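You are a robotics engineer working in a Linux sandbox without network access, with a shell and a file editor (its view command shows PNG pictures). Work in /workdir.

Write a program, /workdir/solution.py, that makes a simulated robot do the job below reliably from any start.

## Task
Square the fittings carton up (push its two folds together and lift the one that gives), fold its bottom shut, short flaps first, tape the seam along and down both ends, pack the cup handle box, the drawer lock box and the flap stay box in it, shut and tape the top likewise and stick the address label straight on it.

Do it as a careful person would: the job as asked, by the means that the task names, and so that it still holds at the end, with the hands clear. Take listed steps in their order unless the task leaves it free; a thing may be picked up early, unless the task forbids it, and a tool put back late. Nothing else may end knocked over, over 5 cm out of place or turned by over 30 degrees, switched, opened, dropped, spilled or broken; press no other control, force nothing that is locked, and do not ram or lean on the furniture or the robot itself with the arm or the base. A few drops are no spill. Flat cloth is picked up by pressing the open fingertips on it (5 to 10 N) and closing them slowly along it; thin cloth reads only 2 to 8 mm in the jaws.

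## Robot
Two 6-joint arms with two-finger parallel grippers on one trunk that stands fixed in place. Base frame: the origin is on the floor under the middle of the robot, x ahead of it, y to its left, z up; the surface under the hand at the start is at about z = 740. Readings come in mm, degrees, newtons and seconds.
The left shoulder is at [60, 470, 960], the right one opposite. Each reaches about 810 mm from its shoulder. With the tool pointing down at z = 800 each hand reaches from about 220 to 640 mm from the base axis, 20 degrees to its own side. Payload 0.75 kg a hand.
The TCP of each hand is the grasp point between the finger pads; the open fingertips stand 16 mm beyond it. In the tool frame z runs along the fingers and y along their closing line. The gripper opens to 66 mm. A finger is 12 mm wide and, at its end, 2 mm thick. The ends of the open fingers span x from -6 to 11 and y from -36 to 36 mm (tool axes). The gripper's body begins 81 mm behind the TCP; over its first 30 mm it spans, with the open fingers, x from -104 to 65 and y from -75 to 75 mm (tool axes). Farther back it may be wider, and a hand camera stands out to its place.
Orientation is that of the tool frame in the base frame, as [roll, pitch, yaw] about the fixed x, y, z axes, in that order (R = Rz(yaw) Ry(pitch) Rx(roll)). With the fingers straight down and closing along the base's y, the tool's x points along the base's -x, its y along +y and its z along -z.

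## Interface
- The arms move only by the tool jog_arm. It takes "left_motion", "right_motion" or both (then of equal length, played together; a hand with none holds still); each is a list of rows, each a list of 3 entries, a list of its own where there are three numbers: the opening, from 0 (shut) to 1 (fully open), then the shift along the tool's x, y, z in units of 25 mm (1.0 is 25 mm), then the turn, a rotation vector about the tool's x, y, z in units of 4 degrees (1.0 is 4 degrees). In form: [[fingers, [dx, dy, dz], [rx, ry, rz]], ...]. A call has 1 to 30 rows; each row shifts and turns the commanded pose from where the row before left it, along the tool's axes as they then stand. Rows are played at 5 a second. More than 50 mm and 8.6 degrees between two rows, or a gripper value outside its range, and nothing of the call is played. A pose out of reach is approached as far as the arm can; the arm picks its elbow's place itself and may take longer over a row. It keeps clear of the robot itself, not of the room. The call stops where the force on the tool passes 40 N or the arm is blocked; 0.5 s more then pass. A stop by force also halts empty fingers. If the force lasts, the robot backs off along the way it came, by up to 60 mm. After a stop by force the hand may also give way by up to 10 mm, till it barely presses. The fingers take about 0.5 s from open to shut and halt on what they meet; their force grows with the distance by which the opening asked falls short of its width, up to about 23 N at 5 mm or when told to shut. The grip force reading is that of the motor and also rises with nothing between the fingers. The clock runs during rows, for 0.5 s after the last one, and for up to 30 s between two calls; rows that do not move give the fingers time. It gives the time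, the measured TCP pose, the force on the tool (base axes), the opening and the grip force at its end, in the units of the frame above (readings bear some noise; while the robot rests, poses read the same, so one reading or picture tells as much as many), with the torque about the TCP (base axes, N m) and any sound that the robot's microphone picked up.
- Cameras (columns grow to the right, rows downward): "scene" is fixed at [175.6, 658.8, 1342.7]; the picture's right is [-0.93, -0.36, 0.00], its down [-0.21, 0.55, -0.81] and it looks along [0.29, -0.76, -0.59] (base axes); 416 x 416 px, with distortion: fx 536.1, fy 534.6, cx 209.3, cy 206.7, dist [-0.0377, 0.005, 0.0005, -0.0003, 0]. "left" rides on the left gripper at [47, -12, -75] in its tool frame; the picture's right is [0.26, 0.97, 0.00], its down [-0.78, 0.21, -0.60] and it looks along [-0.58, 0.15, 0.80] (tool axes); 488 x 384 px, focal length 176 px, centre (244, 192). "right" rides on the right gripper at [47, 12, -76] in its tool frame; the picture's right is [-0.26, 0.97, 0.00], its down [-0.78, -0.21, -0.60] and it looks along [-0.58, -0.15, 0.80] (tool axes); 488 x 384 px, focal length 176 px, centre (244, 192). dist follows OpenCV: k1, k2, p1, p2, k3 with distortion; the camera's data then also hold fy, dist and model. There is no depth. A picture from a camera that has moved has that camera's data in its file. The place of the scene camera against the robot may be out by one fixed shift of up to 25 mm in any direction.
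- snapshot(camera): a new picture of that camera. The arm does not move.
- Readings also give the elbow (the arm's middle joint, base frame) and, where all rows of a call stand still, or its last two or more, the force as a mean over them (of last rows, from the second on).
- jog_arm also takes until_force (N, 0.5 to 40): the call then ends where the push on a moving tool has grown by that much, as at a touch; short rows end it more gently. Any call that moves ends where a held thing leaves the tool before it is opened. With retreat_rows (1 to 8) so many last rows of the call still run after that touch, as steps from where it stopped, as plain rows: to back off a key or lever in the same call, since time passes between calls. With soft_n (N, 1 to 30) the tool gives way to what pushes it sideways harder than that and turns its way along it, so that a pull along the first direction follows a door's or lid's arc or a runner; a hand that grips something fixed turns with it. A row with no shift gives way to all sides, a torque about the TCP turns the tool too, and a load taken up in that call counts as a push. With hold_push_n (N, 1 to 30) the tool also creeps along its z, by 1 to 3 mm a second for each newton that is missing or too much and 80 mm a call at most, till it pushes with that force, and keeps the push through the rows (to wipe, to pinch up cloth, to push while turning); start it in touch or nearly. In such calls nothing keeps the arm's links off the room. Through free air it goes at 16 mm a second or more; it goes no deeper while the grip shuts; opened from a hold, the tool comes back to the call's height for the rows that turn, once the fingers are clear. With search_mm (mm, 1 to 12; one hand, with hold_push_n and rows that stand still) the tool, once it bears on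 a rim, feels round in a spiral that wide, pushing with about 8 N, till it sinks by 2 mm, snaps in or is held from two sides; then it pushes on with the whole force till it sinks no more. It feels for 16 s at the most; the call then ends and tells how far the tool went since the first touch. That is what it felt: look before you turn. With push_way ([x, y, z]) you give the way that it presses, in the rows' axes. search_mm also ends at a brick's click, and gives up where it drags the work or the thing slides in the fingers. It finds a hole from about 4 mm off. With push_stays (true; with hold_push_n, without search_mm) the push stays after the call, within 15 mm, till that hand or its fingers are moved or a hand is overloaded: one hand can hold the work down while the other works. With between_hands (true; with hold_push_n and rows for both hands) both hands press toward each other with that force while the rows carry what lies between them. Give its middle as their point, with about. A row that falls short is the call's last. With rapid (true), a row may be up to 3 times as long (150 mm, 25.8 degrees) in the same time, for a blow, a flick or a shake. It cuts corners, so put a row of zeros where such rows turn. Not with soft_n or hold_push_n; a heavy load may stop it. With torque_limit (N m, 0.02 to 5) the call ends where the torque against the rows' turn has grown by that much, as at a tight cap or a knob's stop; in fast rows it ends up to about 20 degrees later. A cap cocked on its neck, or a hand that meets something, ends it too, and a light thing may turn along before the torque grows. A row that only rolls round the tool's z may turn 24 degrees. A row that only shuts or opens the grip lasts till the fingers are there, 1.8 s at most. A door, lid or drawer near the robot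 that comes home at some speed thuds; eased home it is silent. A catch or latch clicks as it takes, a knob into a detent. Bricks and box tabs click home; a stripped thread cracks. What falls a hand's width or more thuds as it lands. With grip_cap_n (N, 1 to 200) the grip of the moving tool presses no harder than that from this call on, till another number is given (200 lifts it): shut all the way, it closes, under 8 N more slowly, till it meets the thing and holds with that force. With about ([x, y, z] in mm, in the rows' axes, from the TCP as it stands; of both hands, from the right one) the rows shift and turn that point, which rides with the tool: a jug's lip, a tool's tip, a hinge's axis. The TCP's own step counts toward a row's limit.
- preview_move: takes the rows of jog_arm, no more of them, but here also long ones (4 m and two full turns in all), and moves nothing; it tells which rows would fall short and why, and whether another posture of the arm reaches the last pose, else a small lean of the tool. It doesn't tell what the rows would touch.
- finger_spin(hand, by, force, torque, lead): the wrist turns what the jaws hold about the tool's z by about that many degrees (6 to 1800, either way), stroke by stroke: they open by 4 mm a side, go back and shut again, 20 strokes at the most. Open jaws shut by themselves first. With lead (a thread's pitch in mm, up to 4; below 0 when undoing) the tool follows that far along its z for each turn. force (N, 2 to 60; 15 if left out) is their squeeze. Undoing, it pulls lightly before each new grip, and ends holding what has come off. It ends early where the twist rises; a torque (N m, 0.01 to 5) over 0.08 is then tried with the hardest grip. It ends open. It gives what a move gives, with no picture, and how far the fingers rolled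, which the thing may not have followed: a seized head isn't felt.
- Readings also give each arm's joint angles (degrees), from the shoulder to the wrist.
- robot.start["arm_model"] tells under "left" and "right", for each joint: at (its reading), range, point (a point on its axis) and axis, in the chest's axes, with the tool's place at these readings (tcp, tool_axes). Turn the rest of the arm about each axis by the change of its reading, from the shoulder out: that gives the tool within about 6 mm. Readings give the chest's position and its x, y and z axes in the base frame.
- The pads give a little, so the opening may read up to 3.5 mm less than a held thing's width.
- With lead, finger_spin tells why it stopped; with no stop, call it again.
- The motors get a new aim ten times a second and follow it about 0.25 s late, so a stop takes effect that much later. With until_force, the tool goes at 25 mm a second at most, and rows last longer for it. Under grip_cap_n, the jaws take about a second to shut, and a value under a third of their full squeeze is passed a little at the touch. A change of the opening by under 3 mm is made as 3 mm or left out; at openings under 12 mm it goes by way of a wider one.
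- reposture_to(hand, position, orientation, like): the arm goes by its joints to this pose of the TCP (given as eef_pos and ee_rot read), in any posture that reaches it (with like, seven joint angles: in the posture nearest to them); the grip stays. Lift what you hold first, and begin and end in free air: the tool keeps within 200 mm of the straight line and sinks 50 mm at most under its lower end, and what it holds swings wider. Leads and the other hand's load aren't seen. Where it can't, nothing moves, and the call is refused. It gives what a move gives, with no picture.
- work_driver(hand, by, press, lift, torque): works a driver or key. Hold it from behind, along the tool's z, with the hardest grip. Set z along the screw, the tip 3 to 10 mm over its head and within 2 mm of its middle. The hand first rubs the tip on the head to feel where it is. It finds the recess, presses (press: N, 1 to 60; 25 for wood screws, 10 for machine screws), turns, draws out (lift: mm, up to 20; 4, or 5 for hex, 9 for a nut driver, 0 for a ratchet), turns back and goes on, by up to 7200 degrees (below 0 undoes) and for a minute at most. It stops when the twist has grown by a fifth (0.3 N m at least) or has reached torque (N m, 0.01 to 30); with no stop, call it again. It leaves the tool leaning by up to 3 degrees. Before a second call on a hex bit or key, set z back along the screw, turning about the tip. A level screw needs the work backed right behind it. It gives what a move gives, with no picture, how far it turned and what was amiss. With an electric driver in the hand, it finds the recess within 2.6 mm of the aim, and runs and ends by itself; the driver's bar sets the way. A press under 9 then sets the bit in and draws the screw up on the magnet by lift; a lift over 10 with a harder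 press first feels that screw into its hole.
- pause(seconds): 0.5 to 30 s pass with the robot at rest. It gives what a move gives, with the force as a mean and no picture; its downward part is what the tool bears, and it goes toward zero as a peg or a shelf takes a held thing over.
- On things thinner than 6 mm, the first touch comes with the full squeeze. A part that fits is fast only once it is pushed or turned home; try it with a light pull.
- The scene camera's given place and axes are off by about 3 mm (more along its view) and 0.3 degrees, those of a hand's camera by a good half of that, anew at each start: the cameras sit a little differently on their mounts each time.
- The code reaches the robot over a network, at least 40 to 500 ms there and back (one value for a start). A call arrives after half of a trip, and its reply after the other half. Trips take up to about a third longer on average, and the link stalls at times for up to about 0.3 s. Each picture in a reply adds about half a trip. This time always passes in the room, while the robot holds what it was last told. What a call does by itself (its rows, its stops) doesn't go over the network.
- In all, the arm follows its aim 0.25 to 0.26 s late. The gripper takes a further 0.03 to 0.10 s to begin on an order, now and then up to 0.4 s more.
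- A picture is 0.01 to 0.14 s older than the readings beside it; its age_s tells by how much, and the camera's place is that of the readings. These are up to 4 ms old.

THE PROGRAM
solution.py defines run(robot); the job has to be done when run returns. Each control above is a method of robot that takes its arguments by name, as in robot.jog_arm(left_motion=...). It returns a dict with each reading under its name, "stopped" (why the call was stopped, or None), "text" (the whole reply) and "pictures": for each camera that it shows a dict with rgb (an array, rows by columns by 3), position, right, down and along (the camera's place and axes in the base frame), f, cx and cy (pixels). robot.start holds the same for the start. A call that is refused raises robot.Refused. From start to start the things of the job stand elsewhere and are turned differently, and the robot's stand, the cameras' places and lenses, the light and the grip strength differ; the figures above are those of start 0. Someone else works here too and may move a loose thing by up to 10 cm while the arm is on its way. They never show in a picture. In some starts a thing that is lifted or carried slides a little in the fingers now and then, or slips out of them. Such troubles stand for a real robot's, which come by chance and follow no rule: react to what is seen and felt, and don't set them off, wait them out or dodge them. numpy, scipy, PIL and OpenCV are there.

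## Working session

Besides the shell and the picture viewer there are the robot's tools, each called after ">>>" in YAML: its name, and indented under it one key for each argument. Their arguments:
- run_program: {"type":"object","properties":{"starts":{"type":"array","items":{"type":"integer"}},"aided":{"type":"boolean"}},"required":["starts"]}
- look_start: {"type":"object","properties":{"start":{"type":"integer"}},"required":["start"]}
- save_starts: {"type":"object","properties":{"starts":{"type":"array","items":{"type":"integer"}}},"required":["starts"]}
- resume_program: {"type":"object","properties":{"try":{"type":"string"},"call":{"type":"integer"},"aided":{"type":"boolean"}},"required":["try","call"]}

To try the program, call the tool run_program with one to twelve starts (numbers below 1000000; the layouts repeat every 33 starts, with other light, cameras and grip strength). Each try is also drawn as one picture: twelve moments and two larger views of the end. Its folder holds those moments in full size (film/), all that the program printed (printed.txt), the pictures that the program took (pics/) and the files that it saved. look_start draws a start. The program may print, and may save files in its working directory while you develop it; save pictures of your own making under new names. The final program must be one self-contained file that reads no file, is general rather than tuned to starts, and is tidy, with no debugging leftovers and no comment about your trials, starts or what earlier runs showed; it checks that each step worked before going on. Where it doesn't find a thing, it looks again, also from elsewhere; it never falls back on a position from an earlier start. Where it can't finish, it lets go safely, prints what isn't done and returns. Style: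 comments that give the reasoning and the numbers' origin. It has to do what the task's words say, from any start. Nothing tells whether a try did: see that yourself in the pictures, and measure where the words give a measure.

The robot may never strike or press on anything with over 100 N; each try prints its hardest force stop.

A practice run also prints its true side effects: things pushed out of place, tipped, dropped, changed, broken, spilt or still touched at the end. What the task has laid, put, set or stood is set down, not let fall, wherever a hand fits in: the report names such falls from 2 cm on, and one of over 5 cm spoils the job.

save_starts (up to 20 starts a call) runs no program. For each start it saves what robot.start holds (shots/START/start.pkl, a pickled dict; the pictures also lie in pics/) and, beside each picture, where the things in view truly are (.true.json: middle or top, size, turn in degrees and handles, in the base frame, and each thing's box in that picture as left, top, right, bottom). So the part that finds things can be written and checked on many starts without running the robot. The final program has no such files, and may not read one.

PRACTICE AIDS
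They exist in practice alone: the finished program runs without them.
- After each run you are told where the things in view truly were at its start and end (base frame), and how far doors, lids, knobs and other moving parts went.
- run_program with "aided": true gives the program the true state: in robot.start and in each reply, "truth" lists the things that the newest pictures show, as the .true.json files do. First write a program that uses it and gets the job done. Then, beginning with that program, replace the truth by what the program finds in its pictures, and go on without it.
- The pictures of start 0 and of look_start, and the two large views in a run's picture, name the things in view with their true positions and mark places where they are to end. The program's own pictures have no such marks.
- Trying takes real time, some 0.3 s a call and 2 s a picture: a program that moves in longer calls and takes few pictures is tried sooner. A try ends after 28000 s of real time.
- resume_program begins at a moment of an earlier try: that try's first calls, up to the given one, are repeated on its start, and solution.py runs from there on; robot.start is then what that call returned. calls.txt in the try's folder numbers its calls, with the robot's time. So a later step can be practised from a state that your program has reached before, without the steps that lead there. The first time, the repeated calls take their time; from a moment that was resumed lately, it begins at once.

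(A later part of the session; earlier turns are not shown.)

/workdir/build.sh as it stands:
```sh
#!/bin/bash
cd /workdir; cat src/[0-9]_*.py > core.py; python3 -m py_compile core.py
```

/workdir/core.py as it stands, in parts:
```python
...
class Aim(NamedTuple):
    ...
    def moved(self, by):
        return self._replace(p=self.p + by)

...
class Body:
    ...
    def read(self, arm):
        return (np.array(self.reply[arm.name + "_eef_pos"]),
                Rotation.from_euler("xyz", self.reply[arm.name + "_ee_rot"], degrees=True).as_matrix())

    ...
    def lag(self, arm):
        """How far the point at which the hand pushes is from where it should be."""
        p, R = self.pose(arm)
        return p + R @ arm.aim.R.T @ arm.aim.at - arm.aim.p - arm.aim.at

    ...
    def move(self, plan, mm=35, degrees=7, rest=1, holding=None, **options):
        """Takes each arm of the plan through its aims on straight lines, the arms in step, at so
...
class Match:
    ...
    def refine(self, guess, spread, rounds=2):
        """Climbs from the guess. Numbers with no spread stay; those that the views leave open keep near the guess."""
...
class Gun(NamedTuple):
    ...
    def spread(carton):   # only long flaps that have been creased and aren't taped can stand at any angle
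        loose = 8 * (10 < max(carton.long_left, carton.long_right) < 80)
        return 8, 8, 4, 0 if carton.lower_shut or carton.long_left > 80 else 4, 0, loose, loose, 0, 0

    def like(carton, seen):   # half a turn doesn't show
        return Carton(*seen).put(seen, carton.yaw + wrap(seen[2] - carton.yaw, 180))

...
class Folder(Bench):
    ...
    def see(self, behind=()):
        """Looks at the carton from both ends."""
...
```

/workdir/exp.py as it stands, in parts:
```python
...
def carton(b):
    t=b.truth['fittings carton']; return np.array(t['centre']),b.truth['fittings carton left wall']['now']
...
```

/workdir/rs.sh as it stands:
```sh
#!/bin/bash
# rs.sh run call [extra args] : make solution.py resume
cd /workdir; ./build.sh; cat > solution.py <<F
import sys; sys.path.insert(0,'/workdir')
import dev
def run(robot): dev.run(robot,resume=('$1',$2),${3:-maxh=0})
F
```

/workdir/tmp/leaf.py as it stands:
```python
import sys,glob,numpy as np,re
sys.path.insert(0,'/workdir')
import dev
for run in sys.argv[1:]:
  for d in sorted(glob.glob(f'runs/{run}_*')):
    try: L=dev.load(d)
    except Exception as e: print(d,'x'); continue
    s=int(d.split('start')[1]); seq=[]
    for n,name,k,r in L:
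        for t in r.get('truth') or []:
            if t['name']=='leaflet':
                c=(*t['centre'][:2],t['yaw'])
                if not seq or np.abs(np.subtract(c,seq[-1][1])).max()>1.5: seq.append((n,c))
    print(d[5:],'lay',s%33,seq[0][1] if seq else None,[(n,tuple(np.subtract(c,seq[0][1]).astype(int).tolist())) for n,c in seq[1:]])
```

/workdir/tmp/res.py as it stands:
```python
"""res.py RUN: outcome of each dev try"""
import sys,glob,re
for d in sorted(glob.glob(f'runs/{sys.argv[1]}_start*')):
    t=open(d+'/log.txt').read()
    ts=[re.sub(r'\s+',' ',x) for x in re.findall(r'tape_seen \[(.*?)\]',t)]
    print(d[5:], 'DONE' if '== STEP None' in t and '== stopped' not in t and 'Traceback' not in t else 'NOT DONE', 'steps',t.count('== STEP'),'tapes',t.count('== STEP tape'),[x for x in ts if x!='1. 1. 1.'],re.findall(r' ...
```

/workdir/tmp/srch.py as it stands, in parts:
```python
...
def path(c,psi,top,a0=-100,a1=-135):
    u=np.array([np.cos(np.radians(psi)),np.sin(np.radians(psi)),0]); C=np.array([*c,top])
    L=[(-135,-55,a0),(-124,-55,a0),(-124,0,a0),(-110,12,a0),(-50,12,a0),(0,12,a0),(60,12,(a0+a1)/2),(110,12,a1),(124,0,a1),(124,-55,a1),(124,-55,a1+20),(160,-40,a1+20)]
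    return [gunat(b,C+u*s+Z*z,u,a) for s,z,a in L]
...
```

```bash
cd /workdir; cp tmp/cand_C.py solution.py; python3 tmp/res.py 133 | cut -c1-260; python3 tmp/leaf.py 133
```

```text
133_start247 DONE steps 25 tapes 2 ['1. 1. 0.9', '1. 1. 0.9', '1. 1. 0.9', '1. 1. 0.9'] ['-2.3 agree 0.87', '0.1 agree 0.94'] 
133_start251 DONE steps 27 tapes 2 ['1. 1. 0.9', '1. 1. 0.9'] ['0.0 agree 0.85', '1.0 agree 0.96'] 
133_start254 DONE steps 26 tapes 2 [] ['-1.9 agree 0.86', '2.7 agree 0.90'] 
133_start255 DONE steps 27 tapes 2 [] ['1.4 agree 0.87', '0.6 agree 0.96'] 
133_start261 DONE steps 23 tapes 2 [] ['0.2 agree 0.87', '-0.6 agree 0.92'] 
133_start262 DONE steps 34 tapes 3 [] ['-0.9 agree 0.95', '-0.4 agree 0.92'] 
133_start266 DONE steps 24 tapes 2 [] ['1.1 agree 0.86', '-0.2 agree 0.95'] 
133_start274 NOT DONE steps 23 tapes 17 ['0.1 0. 0. ', '0.1 0. 0. ', '0.2 0. 0. ', '0.1 0. 0. ', '0.2 0. 0. ', '0.2 0. 0. ', '0.2 0. 0. ', '0.2 0. 0. ', '0.2 0. 0. ', '0.3 0. 0. ', '0.1 0. 0. ', '0.3 0. 0. ', '0.2 0. 0. ', '0.2 0. 0. ', '0.2 0. 0. ', '0.2 0. 0
133_start312 DONE steps 26 tapes 2 [] ['1.1 agree 0.91', '0.8 agree 0.96'] 
133_start368 DONE steps 34 tapes 2 ['1. 1. 0.9', '1. 1. 0.9'] ['-0.2 agree 0.95', '0.2 agree 0.95'] 
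133_start247 lay 16 (744.0, -305.0, -87.0) []
133_start251 lay 20 (858.0, -167.0, -83.0) []
133_start254 lay 23 (701.0, -351.0, -101.0) [(514, (3, 3, 0)), (561, (5, 4, 1))]
133_start255 lay 24 (635.0, -175.0, -88.0) [(528, (2, 1, 0))]
133_start261 lay 30 (739.0, -230.0, -90.0) []
133_start262 lay 31 (704.0, -409.0, -86.0) [(615, (12, 3, -3)), (619, (31, 18, 2))]
133_start266 lay 2 (621.0, -274.0, -93.0) [(469, (8, 2, 1))]
133_start274 lay 10 (885.0, -178.0, -89.0) []
133_start312 lay 15 (797.0, -370.0, -87.0) []
133_start368 lay 5 (689.0, -205.0, -91.0) []
```

```bash
cd /workdir; awk '/STEP fold_short/{f=1} f{print} /STEP tape/{if(f)exit}' runs/133_start274/log.txt | cut -c1-210; grep -n "CP\|STEP" runs/133_start274/log.txt | head -24 | tr '\n' ' '
```

```text
== STEP fold_short_flaps
#138 t240 l [ 404  143 1014] e[-1 -1 -8] F[ 2 -2  0] o56 | r [ 428 -229 1014] e[-2 -1 -3] F[2 0 1] o56
#139 t242 l [405 123 959] e[-2  0 -9] F[0 0 2] o56 | r [ 427 -209  959] e[-2 -1 -7] F[0 0 2] o56
   still_there 1.0 agree 0.99 [-0.2  1.6  0.8]
#142 t244 l [406 104 954] e[0 1 2] F[-3  2  0] o56 | r [ 425 -190  954] e[-1 -1  0] F[-3 -2  0] o56
#143 t247 l [409  57 914] e[-2 -3  3] F[-3  1  4] o56 | r [ 422 -143  914] e[-2  5  2] F[-1  1  5] o57
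#144 t249 l [409  56 880] e[1 0 6] F[ 0 -1  6] o56 | r [ 422 -142  880] e[1 1 3] F[1 1 5] o56
   STOP stopped in row 5 (left hand): the held thing left the tool; the commanded pose is now the measured one
#146 t252 l [409  63 880] e[2 0 5] F[ 0  0 -1] o15 | r [ 423 -149  880] e[ 1 -1  4] F[ 1  0 -2] o15
#147 t257 l [ 408   83 1013] e[-1  2 11] F[ 3 -3  1] o56 | r [ 424 -169 1013] e[-1  0  8] F[4 1 1] o56
== CP 147  t257
#148 t260 l [ 408   76 1096] e[-2  3 12] F[-1  1 -2] o66 | r [ 424 -162 1096] e[-3 -1  8] F[-4 -1 -1] o66
   find_carton [415.5 -41.2  93.7  92.1  88.    0.    0.    0.    0. ] agree 0.96 in[412 -42 911] -86 backB=-1 backW=91 frontB=-1 frontT=1 leftB=91 leftW=89 rightB=92 rightW=89
== STEP fold_long_flaps
#151 t266 l [ 310  330 1000] e[-2  0  5] F[ 2 -2  0] o66
#152 t268 r [ 339  -46 1037] e[-3  1  8] F[-4 -5 -2] o40
#153 t269 r [ 339  -46 1007] e[-1  1  7] F[4 4 2] o40
   still_there 1.0 agree 0.98 [ 3.8 -3.3  0.8]
#155 t271 r [339 -46 962] e[-1  0  2] F[4 4 1] o40
#156 t273 r [339 -46 962] e[-1  0  2] F[4 5 1] o2
#157 t276 r [ 358 -172  962] e[-2  2  1] F[4 3 1] o2
#158 t278 r [ 362 -167  962] e[-1  0  1] F[-3 -3 -1] o33
#159 t280 r [ 362 -167 1032] e[-1  0  3] F[ 0  1 -1] o33
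== CP 159  t280
#160 t283 l [ 326  -23 1096] e[-2  2 12] F[-2  4  0] o66 | r [ 471 -212 1096] e[ 0 -2  1] F[-6 -2 -2] o66
   find_carton [ 413.9 -103.2  139.9   93.7   88.     0.     0.     0.     0. ] agree 0.97 in[ 409 -102  911] -40 backB=-1 backW=93 frontB=-1 leftB=91 leftW=87 rightB=92 rightW=87
== STEP fold_long_flaps
#163 t286 l [ 483  -21 1042] e[ 1  3 15] F[-6  4 -2] o0 | r [ 345 -185 1042] e[-2 -2  1] F[3 1 0] o0
#164 t288 l [483 -21 978] e[ 1  2 12] F[ 5 -4  1] o0 | r [ 345 -185  978] e[-4  0  2] F[ 0 -1  2] o0
   still_there 1.0 agree 1.00 [ 1.3  1.  -1.3]
#167 t291 l [466 -41 980] e[-2  0 10] F[-1  2 -1] o0 | r [ 362 -165  980] e[ 2  1 -1] F[-3 -3  0] o0
#168 t292 l [459 -49 972] e[-5 -5 17] F[3 3 4] o0 | r [ 369 -157  979] e[ 3  1 -1] F[-6 -5 -1] o0
#169 t294 l [454 -56 963] e[-12 -12  13] F[3 0 7] o0 | r [ 374 -151  977] e[3 1 0] F[-5 -4  1] o0
#170 t295 l [448 -62 960] e[-7 -7  2] F[1 1 8] o0 | r [ 379 -144  973] e[ 3  0 -3] F[-4 -5  2] o0
#171 t296 l [442 -69 967] e[ 7  5 -6] F[-1  8  1] o0 | r [ 385 -137  967] e[ 2 -1 -6] F[-5 -5  2] o0
#172 t298 l [437 -76 959] e[ 15  12 -10] F[3 4 4] o0 | r [ 391 -130  959] e[ 2 -2 -8] F[-7 -6  2] o0
#173 t299 l [432 -81 948] e[-16  -9 -14] F[ 0 -1  3] o0 | r [ 396 -125  948] e[  2  -1 -10] F[-4 -2  0] o0
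#174 t301 l [429 -85 936] e[ -9  -2 -14] F[-1 -1  6] o0 | r [ 399 -121  936] e[  0  -2 -11] F[-2 -2  1] o0
#175 t302 l [428 -86 924] e[ -9  -3 -13] F[ 0 -2  5] o0 | r [ 400 -120  924] e[ -1  -2 -11] F[0 0 2] o0
#176 t306 l [464 -44 998] e[-1 -3  1] F[ 2 -3 -1] o0 | r [ 364 -162  998] e[ 2 -1 -1] F[4 2 0] o0
== CP 176  t306
#177 t308 l [ 329  -19 1073] e[-7 -4  0] F[ 1  0 -2] o66 | r [ 474 -207 1073] e[ 3 -1 -4] F[-6 -2 -2] o66
   find_carton [472.4 -59.4 139.5  89.2  88.  107.3  40.8   0.    0. ] agree 0.97 in[462 -55 911] -41 backB=40 backW=93 frontB=2 leftB=91 leftW=87 rightB=92 rightW=87
#180 t311 l [ 388   25 1073] e[-3 -1  1] F[ 2 -3  1] o66 | r [ 503 -175 1073] e[ 6 -1 -3] F[2 0 1] o66
   find_carton [463.5 -55.1 138.2  95.8  88.   59.7  38.6   0.    0. ] agree 0.94 in[462 -55 911] -41 backB=40 backW=93 frontB=2 leftB=91 leftW=87 rightB=92 rightW=87
== STEP tape
68:== CP 68  t120 71:== STEP square 83:== CP 83  t143 86:== STEP square 110:== CP 110  t191 113:== STEP roll 124:== CP 128  t224 127:== STEP fold_short_flaps 137:== CP 147  t257 140:== STEP fold_long_flaps 150:== CP 159  t280 153:== STEP fold_long_flaps 167:== CP 176  t306 172:== STEP tape 180:== CP 190  t325 185:== STEP tape 217:== CP 230  t410 222:== STEP tape 269:== CP 284  t520 276:== STEP tape 284:== CP 301  t542 289:== STEP tape 334:== CP 353  t647 341:== STEP tape 
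```

```bash
cd /workdir; awk '/def folding_short|# ---- (folding|flaps|shutting)/{f=1} f{print}' src/5_carton.py
```

```text
    # ---- folding the flaps

    def folding_short(self, carton):
        """Each hand's inner finger folds a short flap in. A flap springs back to about half the angle that it was
        bent to, so the jaws then straddle the wall and pinch the flap against it: from 165 degrees it ends level."""
        def straddle(arm, out, up, gap=56, tilt=0, push=np.zeros(2)):
            way = carton.u * arm.side
            R = turn(np.cross(Z, way), tilt)
            return Aim(carton.middle + way * out + Z * (HINGE_SHORT + up) + R @ way * gap / 2, R @ lean(carton.n, 0), gap,
                       -way * push[0] - Z * push[1])

        def fold(arm, angle):
            far, face = 50 - angle / 8, np.array([cos(angle), sin(angle)])
            return straddle(arm, *(111 - far * sin(angle), far * cos(angle)) + 4 * face, 56, 18 - angle / 7, 3 * face)

        return [(self.both(straddle, (160, 110, 56, 18), (140, 55, 56, 18)), 35),
                (self.both(straddle, (121, 50, 56, 18)), 10),
                (self.both(fold, *zip(range(15, 91, 15))), 10),
                (self.both(straddle, (71, -10), (71, -33)), 8),
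                (self.both(straddle, (86, -33, 30), *[(99, -33, 14)] * 3), 4),
                (self.both(straddle, (71, -33), (71, -33), (71, 37), (100, 110, 56, 20)), 10)]

    def fold_short_flaps(self):
        if self.in_place([self.folding_short], (325, -60), 90):
            script = self.folding_short(self.carton)
            self.begin(script, self.carton._replace(short=88))
            self.perform(script[1:-1])
            # A box in its way keeps a flap from being creased far enough: then the jaws stay wider.
            widest = max(self.arms, key=self.body.gap)
            self.holder = widest if self.body.gap(widest) > 18 else None
            self.perform(script[-1:])
            self.creased = True

    def folding_long(self, carton):
        """Both long flaps at once, so that the pushes cancel: they take 7 N each, and the carton weighs about 1 N.
        But a short flap that stands over 8 degrees high jams them. Then one hand holds that flap level, and the
        carton with it, while the other folds a long flap over it and holds that for the second one."""
        holder, other = self.holder, self.arms[self.holder is self.left]

        def on_flap(arm, angle, force, far, off=4):
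            out = carton.n * arm.side
            way, face = Z * cos(angle) - out * sin(angle), out * cos(angle) + Z * sin(angle)
            return Aim(carton.middle + Z * HINGE_LONG + out * 77 + way * far + face * (off + angle / 30), lean(-Y * arm.side, 45), 0, -face * force)

        def fold(arms, *stations):
            return {arm: [on_flap(arm, *station) for station in stations] for arm in arms}

        def folding(*arms):
            return [(fold(arms, (angle, 7.5 * min(angle / 12, 1), 64 - angle / 10)), 6) for angle in (0, 10, 18, 27, 38, 50, 63, 77, 90)]

        def hold(*stations):
            return {holder: [Aim(carton.middle + (80 * carton.u + 25 * carton.n) * holder.side + Z * (HINGE_SHORT + 2 + up),
                                 lean(-carton.u * holder.side, 25), 0, -force * Z) for up, force in stations]}

        ready = (0, 0, 125, 30), (0, 0, 62, 30)
        leaving = fold(self.arms, (90, 5, 55), (75, 4, 55), (60, 2, 55), (40, 0, 55, 8), (30, 0, 70, 40)), 10
        if not holder:
            return [(fold(self.arms, *ready), 35), *folding(*self.arms), leaving]
        return [(hold((110, 0), (45, 0)) | fold([other], *ready), 35), (hold((15, 0), (0, 18)), 6),
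                *folding(other), (fold([other], (90, 18, 55)), 6),
                (hold((0, 0), (110, 0)), 20), (fold([holder], *ready), 35), *folding(holder), leaving]

    def fold_long_flaps(self):
        """The carton is first turned to where it will be taped, for with these flaps folded it is harder to move."""
        if max(self.carton.long_left, self.carton.long_right) > 20:   # one has been creased, so the pushes wouldn't cancel
            self.holder = self.right if self.carton.long_left < 20 else self.left
        if self.in_place([self.folding_long, self.taping], *TAPING_PLACE):
            script, n, extra, lower = self.folding_long(self.carton), self.carton.n, 0.0, dict.fromkeys(self.arms, 0.0)
            self.begin(script, self.carton._replace(long_left=47, long_right=47))
            for plan, mm in script[1:]:
                self.move({arm: [aim._replace(push=aim.push - n * extra * (arm is self.left) * (aim.push @ n < -1)).moved(-Z * lower[arm])
                                 for aim in aims] for arm, aims in plan.items()}, mm)
                for arm in plan:   # friction in the shoulder may keep the fingertips over a steep flap's edge
                    steep = abs(arm.aim.push[2]) <= abs(arm.aim.push @ n)
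                    lower[arm] = steep * max(0.3 * lower[arm] + 0.7 * self.body.lag(arm)[2], 0)
                # The left arm is pushed across its first joint, which is soft: it adds 0.14 N for each mm that it trails.
                extra += 0.14 * self.body.lag(self.left) @ n * (self.left.aim.push @ n < -1)
                self.creased = abs(self.body.force(self.right) @ n) < 18
                demand(self.creased, "the long flaps jam on the short ones")
```

```bash
cd /workdir; awk '/^def find_carton/{f=1} /^def still_there/{f=0} f{print}' src/3_things.py | head -60; awk '/^class Match/{f=1} f{print}' src/2_sight.py; ls runs/133_start274/my | grep "ov_1[789]"
```

```text
def find_carton(views, *expected, behind=()):
    """The carton in one of the expected states, near its expected place or else anywhere."""
    match = Match(views, [view.evidence("card", behind=behind) for view in views], lambda carton: (Carton(*carton).parts(),))

    def spread(carton):   # only long flaps that have been creased and aren't taped can stand at any angle
        loose = 8 * (10 < max(carton.long_left, carton.long_right) < 80)
        return 8, 8, 4, 0 if carton.lower_shut or carton.long_left > 80 else 4, 0, loose, loose, 0, 0

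    def like(carton, seen):   # half a turn doesn't show
        return Carton(*seen).put(seen, carton.yaw + wrap(seen[2] - carton.yaw, 180))

    # From its ends, a lying tube that leans one way looks much like one that leans the other.
    expected += tuple(carton._replace(shear=60) for carton in expected if carton.lying and carton.shear > 70 and not carton.lower_shut)
    found = [like(carton, match.refine(carton, spread(carton))) for carton in expected]
    for carton in expected if max(map(match.agreement, found)) < 0.9 else ():
        anywhere = [carton.put(xy, carton.yaw + by) for xy in match.spots(40, 200, 2) for by in range(-90, 90, 20)]
        found.append(like(carton, match.best(anywhere, np.multiply(spread(carton), 2))))
    carton = max(found, key=match.score)
    # Loose flaps don't stay as low as 65 degrees, and one that seems to stand edge on to both cameras isn't there.
    shut = carton._replace(long_left=90, long_right=90)
    if (any(state.long_left > 80 for state in expected) and max(carton.long_left, carton.long_right) > 65
            and match.score(shut) > match.score(carton) - 500):
        carton = Carton(*match.refine(shut, spread(shut)))
    demand(match.agreement(carton) > 0.8, "the carton isn't to be seen as it should be")
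    return carton


def find_flat_carton(views):
    """The flat carton, its yaw towards the fold that has the short wall on top. The outline is the same
    either way round; the slots between the flaps, 150 from that fold, tell which."""
    carton = find_carton(views, Carton(400, -250, 90, shear=3, lying=1))

    def slots(side):
        grid = np.array([[point(carton, 751) + carton.u * side * along + carton.n * across for along in range(25, 46)]
                         for across in (*range(-120, -60, 4), *range(60, 120, 4))])
        lights = [view.sample(view.light, grid) for view in views]
        return np.mean([1 - row.min() / np.median(row) for light in lights for row in light if row.min() > 0])

    return carton if slots(1) > slots(-1) else carton._replace(yaw=carton.yaw + 180)


def tape_seen(views, carton):
    """The taped shares of the seam and of the upper 30 mm of both end walls. Tape is redder than
    the card beside it, by 6 to 20 percent, or else it shines."""
    def share(line, views):
        grid = line + np.array([-8, 8, -45, 45])[:, None, None] * carton.n
        looks = [(view.sample((rgb[..., 0] + 4) / (rgb[..., 1] + 4), grid), view.sample(view.light, grid))
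                 for view in views for rgb in [cv2.blur(view.rgb.astype(np.float32), (3, 3))]]
        return np.any([(red[:2] > 1.04 * red[2:].max(0)) & (red[2:].max(0) > 0.9) | (light[:2] > 1.15 * light[2:].max(0)) & (red[2:].min(0) > 0.9)
                       for red, light in looks], 0).all(0).mean()

    legs = [share(carton.top + 113 * side * carton.u - np.outer(range(10, 31, 2), Z),
                  [view for view in views if (view.p - carton.top) @ carton.u * side > 113]) for side in (-1, 1)]
    return share(carton.top + np.outer(range(-100, 101, 4), carton.u), views), *legs


def label_seen(views, feeder, label):
    """Whether its place is white, but for the print. Beside the feeder, that would be the table."""
    grid = np.array([[label.at(along, across, 814) for across in range(-25, 26, 5)] for along in range(-25, 45, 5)])
    return feeder.distance(label.at()) < 10 and any(np.mean(view.sample(view.light, grid) > 0.6) > 0.5 for view in views)
class Match:
    """Lays the outline of a model, shape(numbers) -> (parts, covers), over the evidence in some views."""

    def __init__(self, views, layers, shape, weights=None):
        self.views, self.layers, self.shape, self.weights = views, layers, shape, weights or [1] * len(views)

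    def score(self, numbers):
        model = self.shape(numbers)
        return sum(weight * float(np.vdot(layer, view.outline(*model))) for view, layer, weight in zip(self.views, self.layers, self.weights))

    def refine(self, guess, spread, rounds=2):
        """Climbs from the guess. Numbers with no spread stay; those that the views leave open keep near the guess."""
        guess, free = np.array(guess, float), np.diag(spread)[np.nonzero(spread)]
        x = np.zeros(len(free))
        for reach in (1, 0.4, 0.2)[:rounds]:
            x = minimize(lambda x: x @ x - self.score(guess + x @ free), x, method="Nelder-Mead",
                         options=dict(initial_simplex=x + reach * np.vstack([0 * x, np.eye(len(x))]), xatol=0.03, fatol=3)).x
        return guess + x @ free

    def best(self, guesses, spread, tries=3):
        """Refines the most promising of the guesses and gives the best outcome."""
        rough = [self.refine(guess, spread, 1) for guess in sorted(guesses, key=self.score)[-tries:]]
        return self.refine(max(rough, key=self.score), np.divide(spread, 2))

    def agreement(self, numbers):
        """From 0 to 1: the pixels that agree, against those that disagree within or close round the outline."""
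        agree, disagree = 0, 150
        for view, layer in zip(self.views, self.layers):
            inside = view.outline(*self.shape(numbers))
            rim = grown(inside, 6) - inside
            agree += np.sum(layer * inside > 0.5)
            disagree += np.sum(layer * inside < -0.5) + np.sum(layer * rim > 0.5)
        return agree / (agree + disagree)

    def spots(self, height, width, count=3, xs=(150, 800), ys=(-850, 520)):
        """The places on the table where most of the views show the thing's colour."""
        grid = level_grid(xs, ys, TABLE + height)
        votes = sum(view.sample(np.maximum(layer, -0.5), grid) for view, layer in zip(self.views, self.layers))
        votes, found = cv2.GaussianBlur(np.maximum(votes, 0), (0, 0), width / 20), []
        for _ in range(count):
            found.append(grid.reshape(-1, 3)[votes.argmax(), :2])
            votes[np.linalg.norm(grid[..., :2] - found[-1], axis=-1) < width] = -1
        return found
ov_179_find_carton.jpg
ov_182_find_carton.jpg
ov_186_still_there.jpg
ov_193_find_carton.jpg
ov_199_find_gun.jpg
```

```bash
cd /workdir; python3 - <<'EOF'
import cv2,numpy as np
a=[cv2.imread(f'runs/133_start274/my/ov_{n}_find_carton.jpg') for n in (182,193)]
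cv2.imwrite('tmp/a.png',np.vstack([x[:300] for x in a]))
EOF
grep -n "find_carton" runs/133_start274/log.txt | sed -n 7,14p | cut -c1-200; awk '/^class Carton/{f=1} /^class Gun|^# ---|^def /{if(f&&!/^class Carton/)exit} f{print}' src/3_things.py | head -50
```

```text
152:   find_carton [ 413.9 -103.2  139.9   93.7   88.     0.     0.     0.     0. ] agree 0.97 in[ 409 -102  911] -40 backB=-1 backW=93 frontB=-1 leftB=91 leftW=87 rightB=92 rightW=87
169:   find_carton [472.4 -59.4 139.5  89.2  88.  107.3  40.8   0.    0. ] agree 0.97 in[462 -55 911] -41 backB=40 backW=93 frontB=2 leftB=91 leftW=87 rightB=92 rightW=87
171:   find_carton [463.5 -55.1 138.2  95.8  88.   59.7  38.6   0.    0. ] agree 0.94 in[462 -55 911] -41 backB=40 backW=93 frontB=2 leftB=91 leftW=87 rightB=92 rightW=87
182:   find_carton [ 412.6 -132.7  136.4   91.6   88.    89.1   37.2    0.     0. ] agree 0.96 in[ 406 -129  911] -43 backB=40 backW=93 frontB=1 leftB=91 leftW=87 rightB=92 rightW=87
219:   find_carton [ 412.8 -132.8  136.5   91.6   88.    90.    90.     0.     0. ] agree 0.96 in[ 406 -129  911] -43 backB=40 backW=93 frontB=1 leftB=91 leftW=87 rightB=92 rightW=87
271:   find_carton [373.7 -73.3 137.3  91.6  88.   90.   90.    0.    0. ] agree 0.95 in[366 -69 911] -42 backB=53 backW=93 frontB=-1 leftB=91 leftW=87 rightB=92 rightW=87
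273:   find_carton [373.  -73.9 138.5  91.6  88.   90.   90.    0.    0. ] agree 0.95 in[366 -69 911] -42 backB=53 backW=93 frontB=-1 leftB=91 leftW=87 rightB=92 rightW=87
286:   find_carton [ 412.9 -133.3  139.6   91.6   88.    90.    90.     0.     0. ] agree 0.95 in[ 407 -129  911] -42 backB=52 backW=93 frontB=-1 leftB=91 leftW=87 rightB=92 rightW=87
class Carton(NamedTuple):
    """The carton, with its long walls along the yaw. It stands with one end up, or it lies on a long
    wall: then `upper` is the end that points away from the robot when the yaw is 90."""
    x: float
    y: float
    yaw: float
    shear: float = 90.0
    short: float = 0.0        # how far the upper flaps are folded
    long_left: float = 0.0
    long_right: float = 0.0
    lying: float = 0.0
    lower_shut: float = 0.0

    @property
    def u(self):
        return heading(self.yaw)

    @property
    def n(self):
        return heading(self.yaw - 90)

    @property
    def middle(self):
        """The middle of the walls."""
        if self.lying:
            return point(self, TABLE + 3.5 + SHORT / 2 * sin(self.shear))
        return point(self, TABLE + (52.5 if self.lower_shut else 126.0))

    @property
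    def top(self):
        """The middle of the upper end, once that is shut."""
        return self.middle + Z * (HINGE_LONG + 3.5)

    def block(self):
        """What it takes up of the room, flaps and all."""
        corners = (np.concatenate(self.parts()) - point(self, TABLE)) @ turn(Z, self.yaw)
        return Block(*self[:3], *2 * np.abs(corners[:, :2]).max(0), corners[:, 2].max())

    def parts(self):
        R = np.column_stack([self.u, Z, self.n]) if self.lying else turn(Z, self.yaw)
        return placed(carton_parts(self.shear, self[4:7], SHUT if self.lower_shut else STRAIGHT), self.middle, R)

    def put(self, xy, yaw):
        return self._replace(x=xy[0], y=xy[1], yaw=yaw)

    def towards(self, goal, share):
        x, y, yaw = np.add(self[:3], np.subtract(goal[:3], self[:3]) * share)
        return self.put((x, y), yaw)
```

View /workdir/tmp/a.png

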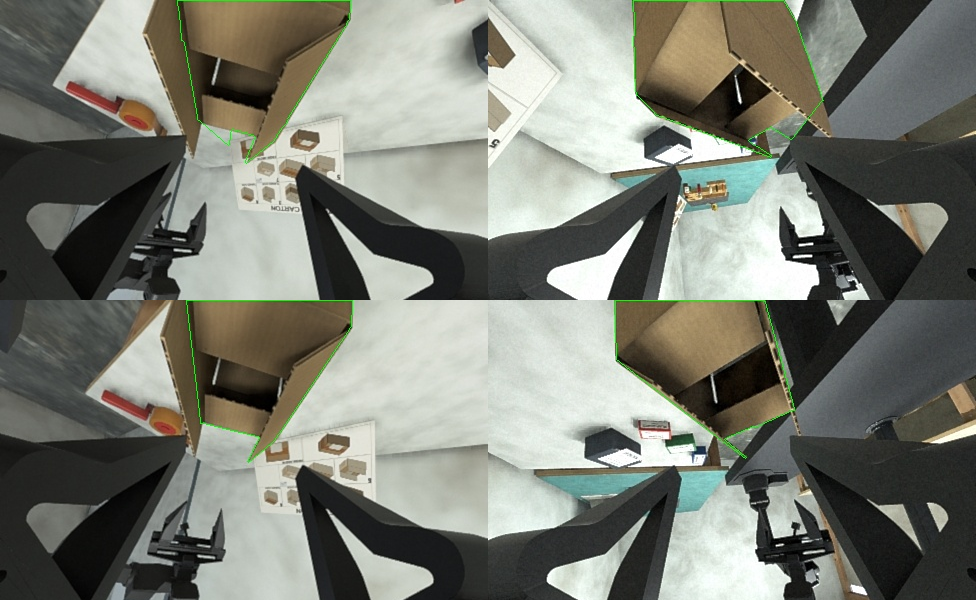

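```bash
cd /workdir; cat > tmp/lf.py <<'EOF'
import sys,glob,re
for run in sys.argv[1:]:
  for d in sorted(glob.glob(f'runs/{run}_*')):
    L=open(d+'/log.txt').read().split('== STEP ')
    for blk in L:
        if blk.startswith('fold_long') and 'still_there' in blk:
            rows=[l for l in blk.split('still_there')[1].split('== ')[0].split('\n') if l.startswith('#') and ' | ' in l]
            if len(rows)>=9:
                z=lambda l,i:int(re.findall(r'e\[\s*(-?\d+)\s+(-?\d+)\s+(-?\d+)\]',l)[i][2])
                pre=[l for l in blk.split('still_there')[0].split('\n') if l.startswith('#') and ' | ' in l][-1]
                print(d[5:],'x',re.findall(r'l \[\s*(\d+)',rows[0])[0],'L',z(pre,0),[z(l,0) for l in rows[:5]],'R',[z(l,1) for l in rows[:4]])
EOF
python3 tmp/lf.py 125 128 133 | awk '{print}' | sort -t'[' -k2 | cut -c1-100
```

```text
133_start368 x 405 L 10 [-1, -2, -3, -4, -4] R [-2, -1, -2, -2]
133_start247 x 428 L -1 [-1, 0, 0, -2, -2] R [2, 2, 2, 2]
128_start235 x 423 L -2 [-1, 1, 0, 0, 0] R [1, 1, 1, 0]
133_start266 x 428 L -3 [-2, 0, 0, 1, 2] R [-1, 0, 1, 1]
125_start224 x 427 L -12 [-2, 0, 1, -1, 0] R [-1, -1, -1, -2]
128_start231 x 426 L -2 [-3, -2, -1, -5, -4] R [1, 1, 1, 2]
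128_start232 x 429 L -2 [-7, -4, -2, 0, 0] R [1, 1, 1, 0]
125_start218 x 425 L 10 [0, -1, -1, -3, -2] R [3, 2, 2, 1]
128_start233 x 412 L 13 [0, 0, -1, -2, -2] R [1, 1, 2, 1]
133_start262 x 426 L 1 [0, 0, -2, -3, -3] R [0, 1, 1, 0]
125_start221 x 427 L -6 [0, 0, 0, -3, -2] R [2, 3, 2, 2]
128_start228 x 412 L 10 [0, 0, 0, 0, 0] R [2, 3, 2, 1]
128_start226 x 406 L 12 [0, 0, 1, -1, -1] R [3, 5, 5, 5]
125_start220 x 428 L 7 [0, 1, -1, -1, -1] R [-1, -1, -1, -2]
125_start302 x 432 L -2 [0, 1, 0, -3, -3] R [2, 2, 1, 1]
133_start251 x 415 L -1 [0, 1, 1, 0, -1] R [1, 2, 2, 1]
133_start312 x 405 L 10 [1, 1, 0, -1, -1] R [2, 3, 3, 3]
133_start312 x 423 L -3 [1, 1, 0, -2, -1] R [2, 2, 2, 1]
133_start255 x 407 L 10 [1, 1, 2, -2, -2] R [1, 1, 1, 0]
133_start266 x 409 L -2 [1, 1, 2, 2, 2] R [-1, -1, -1, -1]
128_start232 x 407 L 1 [1, 2, 0, -1, 0] R [-2, -1, -1, -2]
128_start234 x 428 L -4 [1, 2, 0, -2, -2] R [0, 0, 0, 0]
128_start233 x 430 L 1 [1, 2, 0, 0, -1] R [1, 1, 1, 1]
128_start231 x 412 L 10 [1, 2, 1, -2, -2] R [0, 1, 1, 0]
128_start225 x 422 L 7 [1, 2, 1, 0, -1] R [1, 2, 1, 0]
125_start221 x 410 L 12 [1, 4, 1, -2, -3] R [0, 0, 0, -1]
133_start274 x 466 L 12 [10, 17, 13, 2, -6] R [-1, -1, 0, -3]
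125_start219 x 403 L 12 [2, 0, 0, 0, 0] R [-1, 0, 0, -1]
128_start235 x 407 L 12 [2, 1, -2, -2, 0] R [0, 0, 0, 0]
133_start254 x 424 L -3 [2, 1, 0, -2, -2] R [1, 1, 1, 0]
125_start302 x 407 L -6 [2, 1, 1, -1, -1] R [1, 0, 0, 0]
133_start262 x 407 L 10 [2, 1, 2, -1, -2] R [1, 0, 0, -1]
128_start230 x 426 L 2 [2, 2, 0, -1, -1] R [2, 3, 3, 2]
133_start261 x 427 L 9 [2, 2, 0, -1, -3] R [0, 1, 1, 0]
125_start220 x 407 L -2 [2, 2, 0, -2, -2] R [-1, -1, 0, -1]
125_start335 x 421 L -1 [2, 2, 0, -2, -3] R [0, -1, -1, -1]
133_start251 x 422 L -5 [2, 2, 1, -1, -2] R [2, 2, 1, 1]
133_start247 x 406 L 10 [2, 2, 1, 0, -1] R [-1, 0, 1, 0]
125_start219 x 425 L -2 [2, 2, 1, 0, -1] R [0, 1, 1, 1]
125_start218 x 409 L 14 [2, 2, 1, 1, -1] R [0, 1, 1, 0]
133_start254 x 407 L 11 [2, 2, 2, -1, -1] R [1, 0, 0, 0]
133_start255 x 426 L 10 [2, 2, 2, -2, -2] R [3, 4, 4, 3]
128_start234 x 412 L 8 [2, 2, 2, 0, -2] R [1, 3, 2, 1]
133_start261 x 411 L 11 [2, 3, 2, -1, -1] R [0, 0, 0, -1]
128_start226 x 427 L 1 [2, 3, 3, 2, 1] R [2, 4, 3, 3]
133_start368 x 436 L 7 [2, 5, 1, -3, -3] R [1, 2, 2, 1]
125_start222 x 429 L -2 [3, 3, 2, 1, 1] R [-1, -1, -1, -1]
125_start335 x 408 L 9 [3, 3, 3, 1, -1] R [-1, -1, -1, -1]
125_start222 x 405 L 8 [3, 3, 3, 1, 0] R [0, 0, 0, 1]
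128_start230 x 408 L 10 [3, 3, 4, 0, -1] R [-1, 0, -1, -2]
128_start227 x 425 L 7 [3, 4, 1, 0, -1] R [2, 3, 4, 3]
125_start224 x 401 L -1 [3, 4, 1, 0, 0] R [-2, -2, -2, -2]
128_start225 x 406 L 7 [3, 4, 2, -1, -2] R [1, 1, 0, -1]
128_start227 x 417 L 11 [3, 6, 4, -1, -2] R [4, 5, 4, 4]
128_start228 x 426 L 6 [4, 4, 1, 0, 0] R [2, 3, 3, 2]
```

```bash
cd /workdir; cat > tmp/e209.py <<'EOF'
from tmp.sub import sub
sub('src/5_carton.py',
("""            for plan, mm in script[1:]:
                self.move({arm: [aim._replace(push=aim.push - n * extra * (arm is self.left) * (aim.push @ n < -1)).moved(-Z * lower[arm])
                                 for aim in aims] for arm, aims in plan.items()}, mm)
                for arm in plan:   # friction in the shoulder may keep the fingertips over a steep flap's edge
                    steep = abs(arm.aim.push[2]) <= abs(arm.aim.push @ n)
                    lower[arm] = steep * max(0.3 * lower[arm] + 0.7 * self.body.lag(arm)[2], 0)
""",
"""            for plan, mm in script[1:]:
                self.keep_low({arm: [aim._replace(push=aim.push - n * extra * (arm is self.left) * (aim.push @ n < -1)) for aim in aims]
                               for arm, aims in plan.items()}, mm, lower)
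"""),
("""    def fold_long_flaps(self):
""",
"""    def keep_low(self, plan, mm, lower):
        \"\"\"Friction in a shoulder may hold the fingertips so high that they would ride over a steep flap's edge,
        11 above their aim. So each hand is told to go `lower`, and lower still till it is within 5 of its aim.\"\"\"
        for _ in range(4):
            self.move({arm: [aim.moved(-Z * lower[arm]) for aim in aims] for arm, aims in plan.items()}, mm)
            plan, high = {arm: aims[-1:] for arm, aims in plan.items()}, {arm: self.body.lag(arm)[2] - lower[arm] for arm in plan}
            for arm in plan:
                steep = abs(arm.aim.push[2]) <= abs(arm.aim.push @ self.carton.n)
                lower[arm] = steep * max(lower[arm] + 0.7 * high[arm], 0)
            if all(high[arm] < 5 or not lower[arm] for arm in plan):
                return

    def fold_long_flaps(self):
"""))
sub('src/3_things.py',
("""    found = [like(carton, match.refine(carton, spread(carton))) for carton in expected]
""",
"""    # A long flap that has escaped folding stands too far from its expected angle for the fit to climb there.
    expected += tuple(carton._replace(**{flap: 0}) for carton in expected for flap in ("long_left", "long_right")
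                      if min(carton.long_left, carton.long_right) > 10 and max(carton.long_left, carton.long_right) < 80)
    found = [like(carton, match.refine(carton, spread(carton))) for carton in expected]
"""))
EOF
python3 -m tmp.e209; ./build.sh
cat > tmp/resee.py <<'EOF'
"""replays next_step's look at each checkpoint where loose long flaps are expected; compares with the truth"""
import sys,glob,pickle,re,numpy as np
sys.path.insert(0,'/workdir')
import core
def load(d):
    f=open(d+'/calls.pkl','rb'); L=[]
    while True:
        try: L.append(pickle.load(f))
        except EOFError: return L
class Fake:
    class Refused(Exception): pass
    def __init__(s,L,n): s.L=[x for x in L if x[0]>n]; s.truth={}
    def __getattr__(s,name):
        def f(**k):
            while s.L[0][1]!=name:
                if name!='snapshot': return s.last
                s.L.pop(0)
            r=s.L.pop(0)[3]
            if name!='snapshot': s.last=r
            for t in r.get('truth') or []:
                if 'now' in t: s.truth[t['name']]=t['now']
            return r
        return f
for run in sys.argv[1:]:
  for d in sorted(glob.glob(f'runs/{run}*')):
    L=load(d); log=open(d+'/log.txt').read(); out=[]
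    for cp in sorted(int(f.split('/')[-1][:-4]) for f in glob.glob(d+'/cp/*.pkl')):
        job=pickle.load(open(f'{d}/cp/{cp}.pkl','rb'))
        if not any(10<min(g[5:7]) and max(g[5:7])<80 for g in job.guesses): continue
        job.body.robot=fake=Fake(L,cp); fake.last=job.body.reply; job.rise=job.body.rise; job.move=job.body.move
        old=re.findall(r'find_carton \[([^\]]*)\]',log.split(f'== CP {cp} ')[1].split('== ')[0])
        try: c=job.see()
        except Exception as e: out.append(f'{cp}:{e!r}'); continue
        o=np.array(old[-1].split(),float) if old else np.zeros(9)
        w='top' if c.lower_shut else 'bottom'
        tr=[fake.truth.get(f'fittings carton {k} {w} flap') for k in ('front','back')]
        diff=np.abs(np.array(c)-o)
        if diff[:3].max()>2 or diff[5:7].max()>6: out.append(f"{cp}: old {o[[0,1,2,5,6]].round()} new {np.array(c)[[0,1,2,5,6]].round()} true {tr}")
        else: out.append('=')
    print(d[5:],*out,flush=True)
EOF
(python3 tmp/resee.py 133 | cut -c1-420 > tmp/r1.txt &  python3 tmp/resee.py 128 125 | cut -c1-420 > tmp/r2.txt; wait); cat tmp/r1.txt tmp/r2.txt
```

```text
133_start247 = = = =
133_start251 = = = =
133_start254 232: old [ 348. -128.  142.   49.   47.] new [ 352. -132.  141.   46.   46.] true [46.7, 47.8] = = =
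133_start255 = = = =
133_start261 = = = =
133_start262 218: old [ 347. -134.  140.   47.   49.] new [ 352. -139.  140.   45.   49.] true [46.7, 48.1] = = = =
133_start266 = = = =
133_start274 176: old [464. -55. 138.  60.  39.] new [468. -58. 139.   2.  40.] true [1.5, 40.1] 190: old [ 413. -133.  136.   89.   37.] new [ 408. -127.  137.    1.   38.] true [1.4, 39.9]
133_start312 = = = =
133_start368 = = = =
128_start225 = = = =
128_start226 = = = =
128_start227 = = = = = =
128_start228 = = = = = =
128_start230 = = = =
128_start231 = = = =
128_start232 185: old [ 348. -136.  140.   46.   48.] new [ 350. -138.  139.   46.   48.] true [48.0, 49.6] = = =
128_start233 = = = = =
128_start234 = = = =
128_start235 = = = =
125_start218 = = = = =
125_start219 = = = =
125_start220 = = = =
125_start221 = = = = =
125_start222 = = = =
125_start224 = = = = =
125_start302 = 379: old [ 337. -120.  140.   45.   62.] new [ 333. -117.  140.   44.   47.] true [46.7, 47.9] = = =
125_start335 = = = = =
```

```bash
cd /workdir; grep -n "find_gun" runs/133_start262/log.txt | cut -c1-130; awk '/^#59[0-9] /{f=1} /^#62[4-9] /{f=0} f{print}' runs/133_start262/log.txt | cut -c1-150
```

```text
16:   find_gun [ 324.1 -733.3   24.4    0. ] agree 0.94 true [327.0, -732.0, 769.0] 24.0 0
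217:   find_gun [ 325.2 -731.7   24.1    0. ] agree 0.94 true [327.0, -732.0, 769.0] 24.0 0
221:   find_gun [ 326.4 -731.3   24.     0. ] agree 0.97 true [327.0, -732.0, 769.0] 24.0 0
229:   find_gun [ 405.9 -703.    15.     0. ] agree 0.93 true [408.0, -703.0, 769.0] 15.0 0
626:   find_gun [ 409.9 -700.7   15.2    0. ] agree 0.94 true [412.0, -701.0, 769.0] 15.0 0
664:   find_gun [ 483.3 -683.4   14.7    0. ] agree 0.93 true [482.0, -683.0, 769.0] 14.0 0
668:   find_gun [ 479.  -683.8   14.1    0. ] agree 0.97 true [482.0, -683.0, 769.0] 14.0 0
676:   find_gun [ 410.2 -699.9   15.1    0. ] agree 0.94 true [413.0, -699.0, 769.0] 15.0 0
833:   find_gun [ 408.7 -698.7   15.3    0. ] agree 0.94 true [412.0, -698.0, 769.0] 15.0 0
837:   find_gun [ 409.6 -698.3   14.8    0. ] agree 0.97 true [412.0, -698.0, 769.0] 15.0 0
845:   find_gun [ 325.6 -730.8   24.6    0. ] agree 0.94 true [328.0, -731.0, 769.0] 24.0 0
#590 t1104 l [ 289  -46 1000] e[-2  0 -2] F[ 1 -1 -1] o66 | r [ 458 -215 1000] e[ 2 -3 -2] F[-4 -1 -2] o66
   find_carton [ 371.7 -128.2  140.1   90.    88.    47.7   46.9    0.     1. ] agree 0.94 in[ 372 -130  748] -40 backT=46 backW=90 frontB=90 frontT=4
== STEP tape
#593 t1106 l [ 289  -46 1010] e[-1  0 -3] F[ 0  0 -2] o66
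#594 t1107 r [ 458 -215 1010] e[ 3 -4 -1] F[-5 -2 -2] o66
#595 t1112 l [ 310  330 1000] e[ 2  0 -3] F[ 2 -2  1] o66 | r [ 310 -450 1000] e[ 1 -4  1] F[ 2 -1  1] o66
#596 t1115 r [ 499 -678 1000] e[-3 -4 -7] F[-4  2 -2] o66
   find_gun [ 409.9 -700.7   15.2    0. ] agree 0.94 true [412.0, -701.0, 769.0] 15.0 0
#598 t1117 r [ 499 -678 1040] e[-3 -5 -6] F[-5  3 -3] o66
#600 t1122 r [ 483 -681  861] e[-4  1 -7] F[ 1 -1  1] o66
#601 t1123 r [ 449 -690  786] e[-3  3 -5] F[0 0 1] o66
#602 t1124 r [ 449 -690  786] e[-3  3 -6] F[ 0 -1  1] o66
#603 t1126 r [ 449 -690  751] e[ 0 -1  1] F[-1  1  1] o66
#604 t1128 r [ 449 -690  751] e[ 0 -1  1] F[-1  1  2] o22
#605 t1133 r [ 501 -676  928] e[-2  1 -6] F[-6  2 -5] o22
#607 t1141 r [ 467 -432  995] e[ 7  6 11] F[-2  0  2] o24
#608 t1144 l [310 -77 912] e[-4 -2  0] F[-2  4  0] o66
#609 t1147 r [ 538 -245  984] e[1 5 6] F[-3 -2  1] o22
#610 t1148 r [ 513 -224  984] e[-2  4  2] F[5 1 0] o22
   still_there 1.0 agree 0.93 [ 3.5 -1.4  0. ]
   find_grasp [-34.6   0.   -6.6] [  0.  -33.3  -0. ] agree 0.89  handle [ 520. -211.  953.] true [517.0, -211.0, 955.0] 51.0 124
#613 t1151 l [ 310  -77 1010] e[-1  1  2] F[ 0  1 -2] o66
#614 t1154 l [ 310  330 1000] e[ 0  3 -2] F[ 2 -2  1] o66
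#615 t1156 r [ 532 -240  984] e[ 1 -2  2] F[-3 -1 -1] o22
   find_grasp [-36.7   0.   -3.8] [  0.  -33.5  -0. ] agree 0.90  handle [ 544. -229.  953.] true [538.0, -231.0, 954.0] 51.0 124
#618 t1166 r [ 531 -668 1032] e[-4 -6 -2] F[-5  2 -6] o22
#619 t1172 r [ 449 -690  765] e[-4 -4 -3] F[-1  0  0] o22
#620 t1174 r [ 449 -690  765] e[-4 -5 -2] F[0 0 0] o66
#621 t1176 r [ 483 -681  861] e[-4  0 -3] F[ 0  0 -2] o66
== HITCH Hitch('the tape gun has slid too far in the jaws')
#622 t1178 l [309 333 998] e[-2  2 -1] F[ 2 -1  1] o66
#623 t1180 r [ 479 -681  858] e[0 0 0] F[ 2 -1  0] o66
```

```bash
cd /workdir; ./rs.sh 133_start274 159 "maxh=2,stop=('tape',)"
```

```text
(no output)
```

>>> resume_program:
  try: "133_start274"
  call: 159
  aided: true

```text
start 274: the program ran to its end; ended at 312 s after 22 calls; force stops 0; side effects: none; picture: runs/134_start274/film.png
truly, at the start (base frame, mm): fittings carton middle [459.0, -52.0, 742.0], turned -78.0 degrees; cup handle box middle [440.0, 275.0, 761.0], turned -164.0 degrees; fittings carton inside top [416.0, -62.0, 818.0], turned -78.0 degrees; drawer lock box middle [477.0, 159.0, 760.0], turned 131.0 degrees; flap stay box middle [598.0, 137.0, 757.0], turned -45.0 degrees; address label middle [632.0, 284.0, 815.0], turned -55.0 degrees; fittings carton front bottom flap middle [372.0, -71.0, 742.0], turned to 0.0 degrees (shut 90.0, open 0.0); fittings carton left bottom flap middle [369.0, -36.0, 748.0], turned to 0.0 degrees (shut 90.0, open 0.0); fittings carton back bottom flap middle [403.0, -217.0, 751.0], turned to 0.0 degrees (shut 90.0, open 0.0); fittings carton left wall middle [452.0, -18.0, 748.0], turned to 2.0 degrees (shut 90.0, open 0.0); fittings carton right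 bottom flap middle [415.0, -251.0, 744.0], turned to -0.0 degrees (shut 90.0, open 0.0); fittings carton left top flap middle [535.0, 0.0, 748.0], turned to 0.0 degrees (shut 90.0, open 0.0); fittings carton back wall middle [490.0, -199.0, 751.0], turned to 178.0 degrees (shut 90.0, open 0.0); fittings carton right wall middle [498.0, -233.0, 744.0], turned to 2.0 degrees (shut 90.0, open 0.0); fittings carton front top flap middle [546.0, -34.0, 742.0], turned to 0.0 degrees (shut 90.0, open 0.0); label feeder middle [654.0, 299.0, 777.0], turned -55.0 degrees
truly, at the end (base frame, mm): fittings carton middle [360.0, -163.0, 866.0], turned -40.0 degrees; cup handle box middle [440.0, 275.0, 761.0], turned -164.0 degrees; fittings carton inside top [409.0, -104.0, 911.0], turned -40.0 degrees; drawer lock box middle [362.0, 365.0, 760.0], turned -89.0 degrees; flap stay box middle [523.0, 203.0, 757.0], turned 0.0 degrees; address label middle [632.0, 284.0, 815.0], turned -55.0 degrees; fittings carton right bottom flap middle [467.0, -151.0, 912.0], turned to 92.1 degrees (shut 90.0, open 0.0); fittings carton left bottom flap middle [353.0, -58.0, 912.0], turned to 91.2 degrees (shut 90.0, open 0.0); fittings carton front bottom flap middle [378.0, -141.0, 943.0], turned to 47.5 degrees (shut 90.0, open 0.0); fittings carton back bottom flap middle [443.0, -69.0, 943.0], turned to 48.3 degrees (shut 90.0, open 0.0); fittings carton right wall middle [496.0, -176.0, 866.0], turned to 88.7 degrees (shut 90.0, open 0.0); fittings carton left wall middle [325.0, -33.0, 866.0], turned to 88.7 degrees (shut 90.0, open 0.0); fittings carton back wall middle [461.0, -47.0, 866.0], turned to 91.3 degrees (shut 90.0, open 0.0); fittings carton right top flap middle [496.0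, -177.0, 782.0], turned to -0.2 degrees (shut 90.0, open 0.0); fittings carton left top flap middle [325.0, -33.0, 782.0], turned to 0.0 degrees (shut 90.0, open 0.0); fittings carton front top flap middle [361.0, -162.0, 778.0], turned to 1.9 degrees (shut 90.0, open 0.0)
truly, parts that move: fittings carton front bottom flap turns from 90 (shut) to 0 (open) degrees: 0 at the start, -2.9 to 90.4 on the way, 47.5 at the end; fittings carton left bottom flap turns from 90 (shut) to 0 (open) degrees: 0 at the start, 0 to 172 on the way, 91.2 at the end; fittings carton back bottom flap turns from 90 (shut) to 0 (open) degrees: 0 at the start, -1.5 to 90.4 on the way, 48.3 at the end; fittings carton left wall turns from 90 (shut) to 0 (open) degrees: 2 at the start, 2 to 135 on the way, 88.7 at the end; fittings carton right bottom flap turns from 90 (shut) to 0 (open) degrees: -0 at the start, -0 to 160.7 on the way, 92.1 at the end; fittings carton left top flap turns from 90 (shut) to 0 (open) degrees: 0 at the start, 0 to 0 on the way, 0 at the end; fittings carton back wall turns from 90 (shut) to 0 (open) degrees: 178 at the start, 45 to 178 on the way, 91.3 at the end; fittings carton right wall turns from 90 (shut) to 0 (open) degrees: 2 at the start, 2 to 135 on the way, 88.7 at the end
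```

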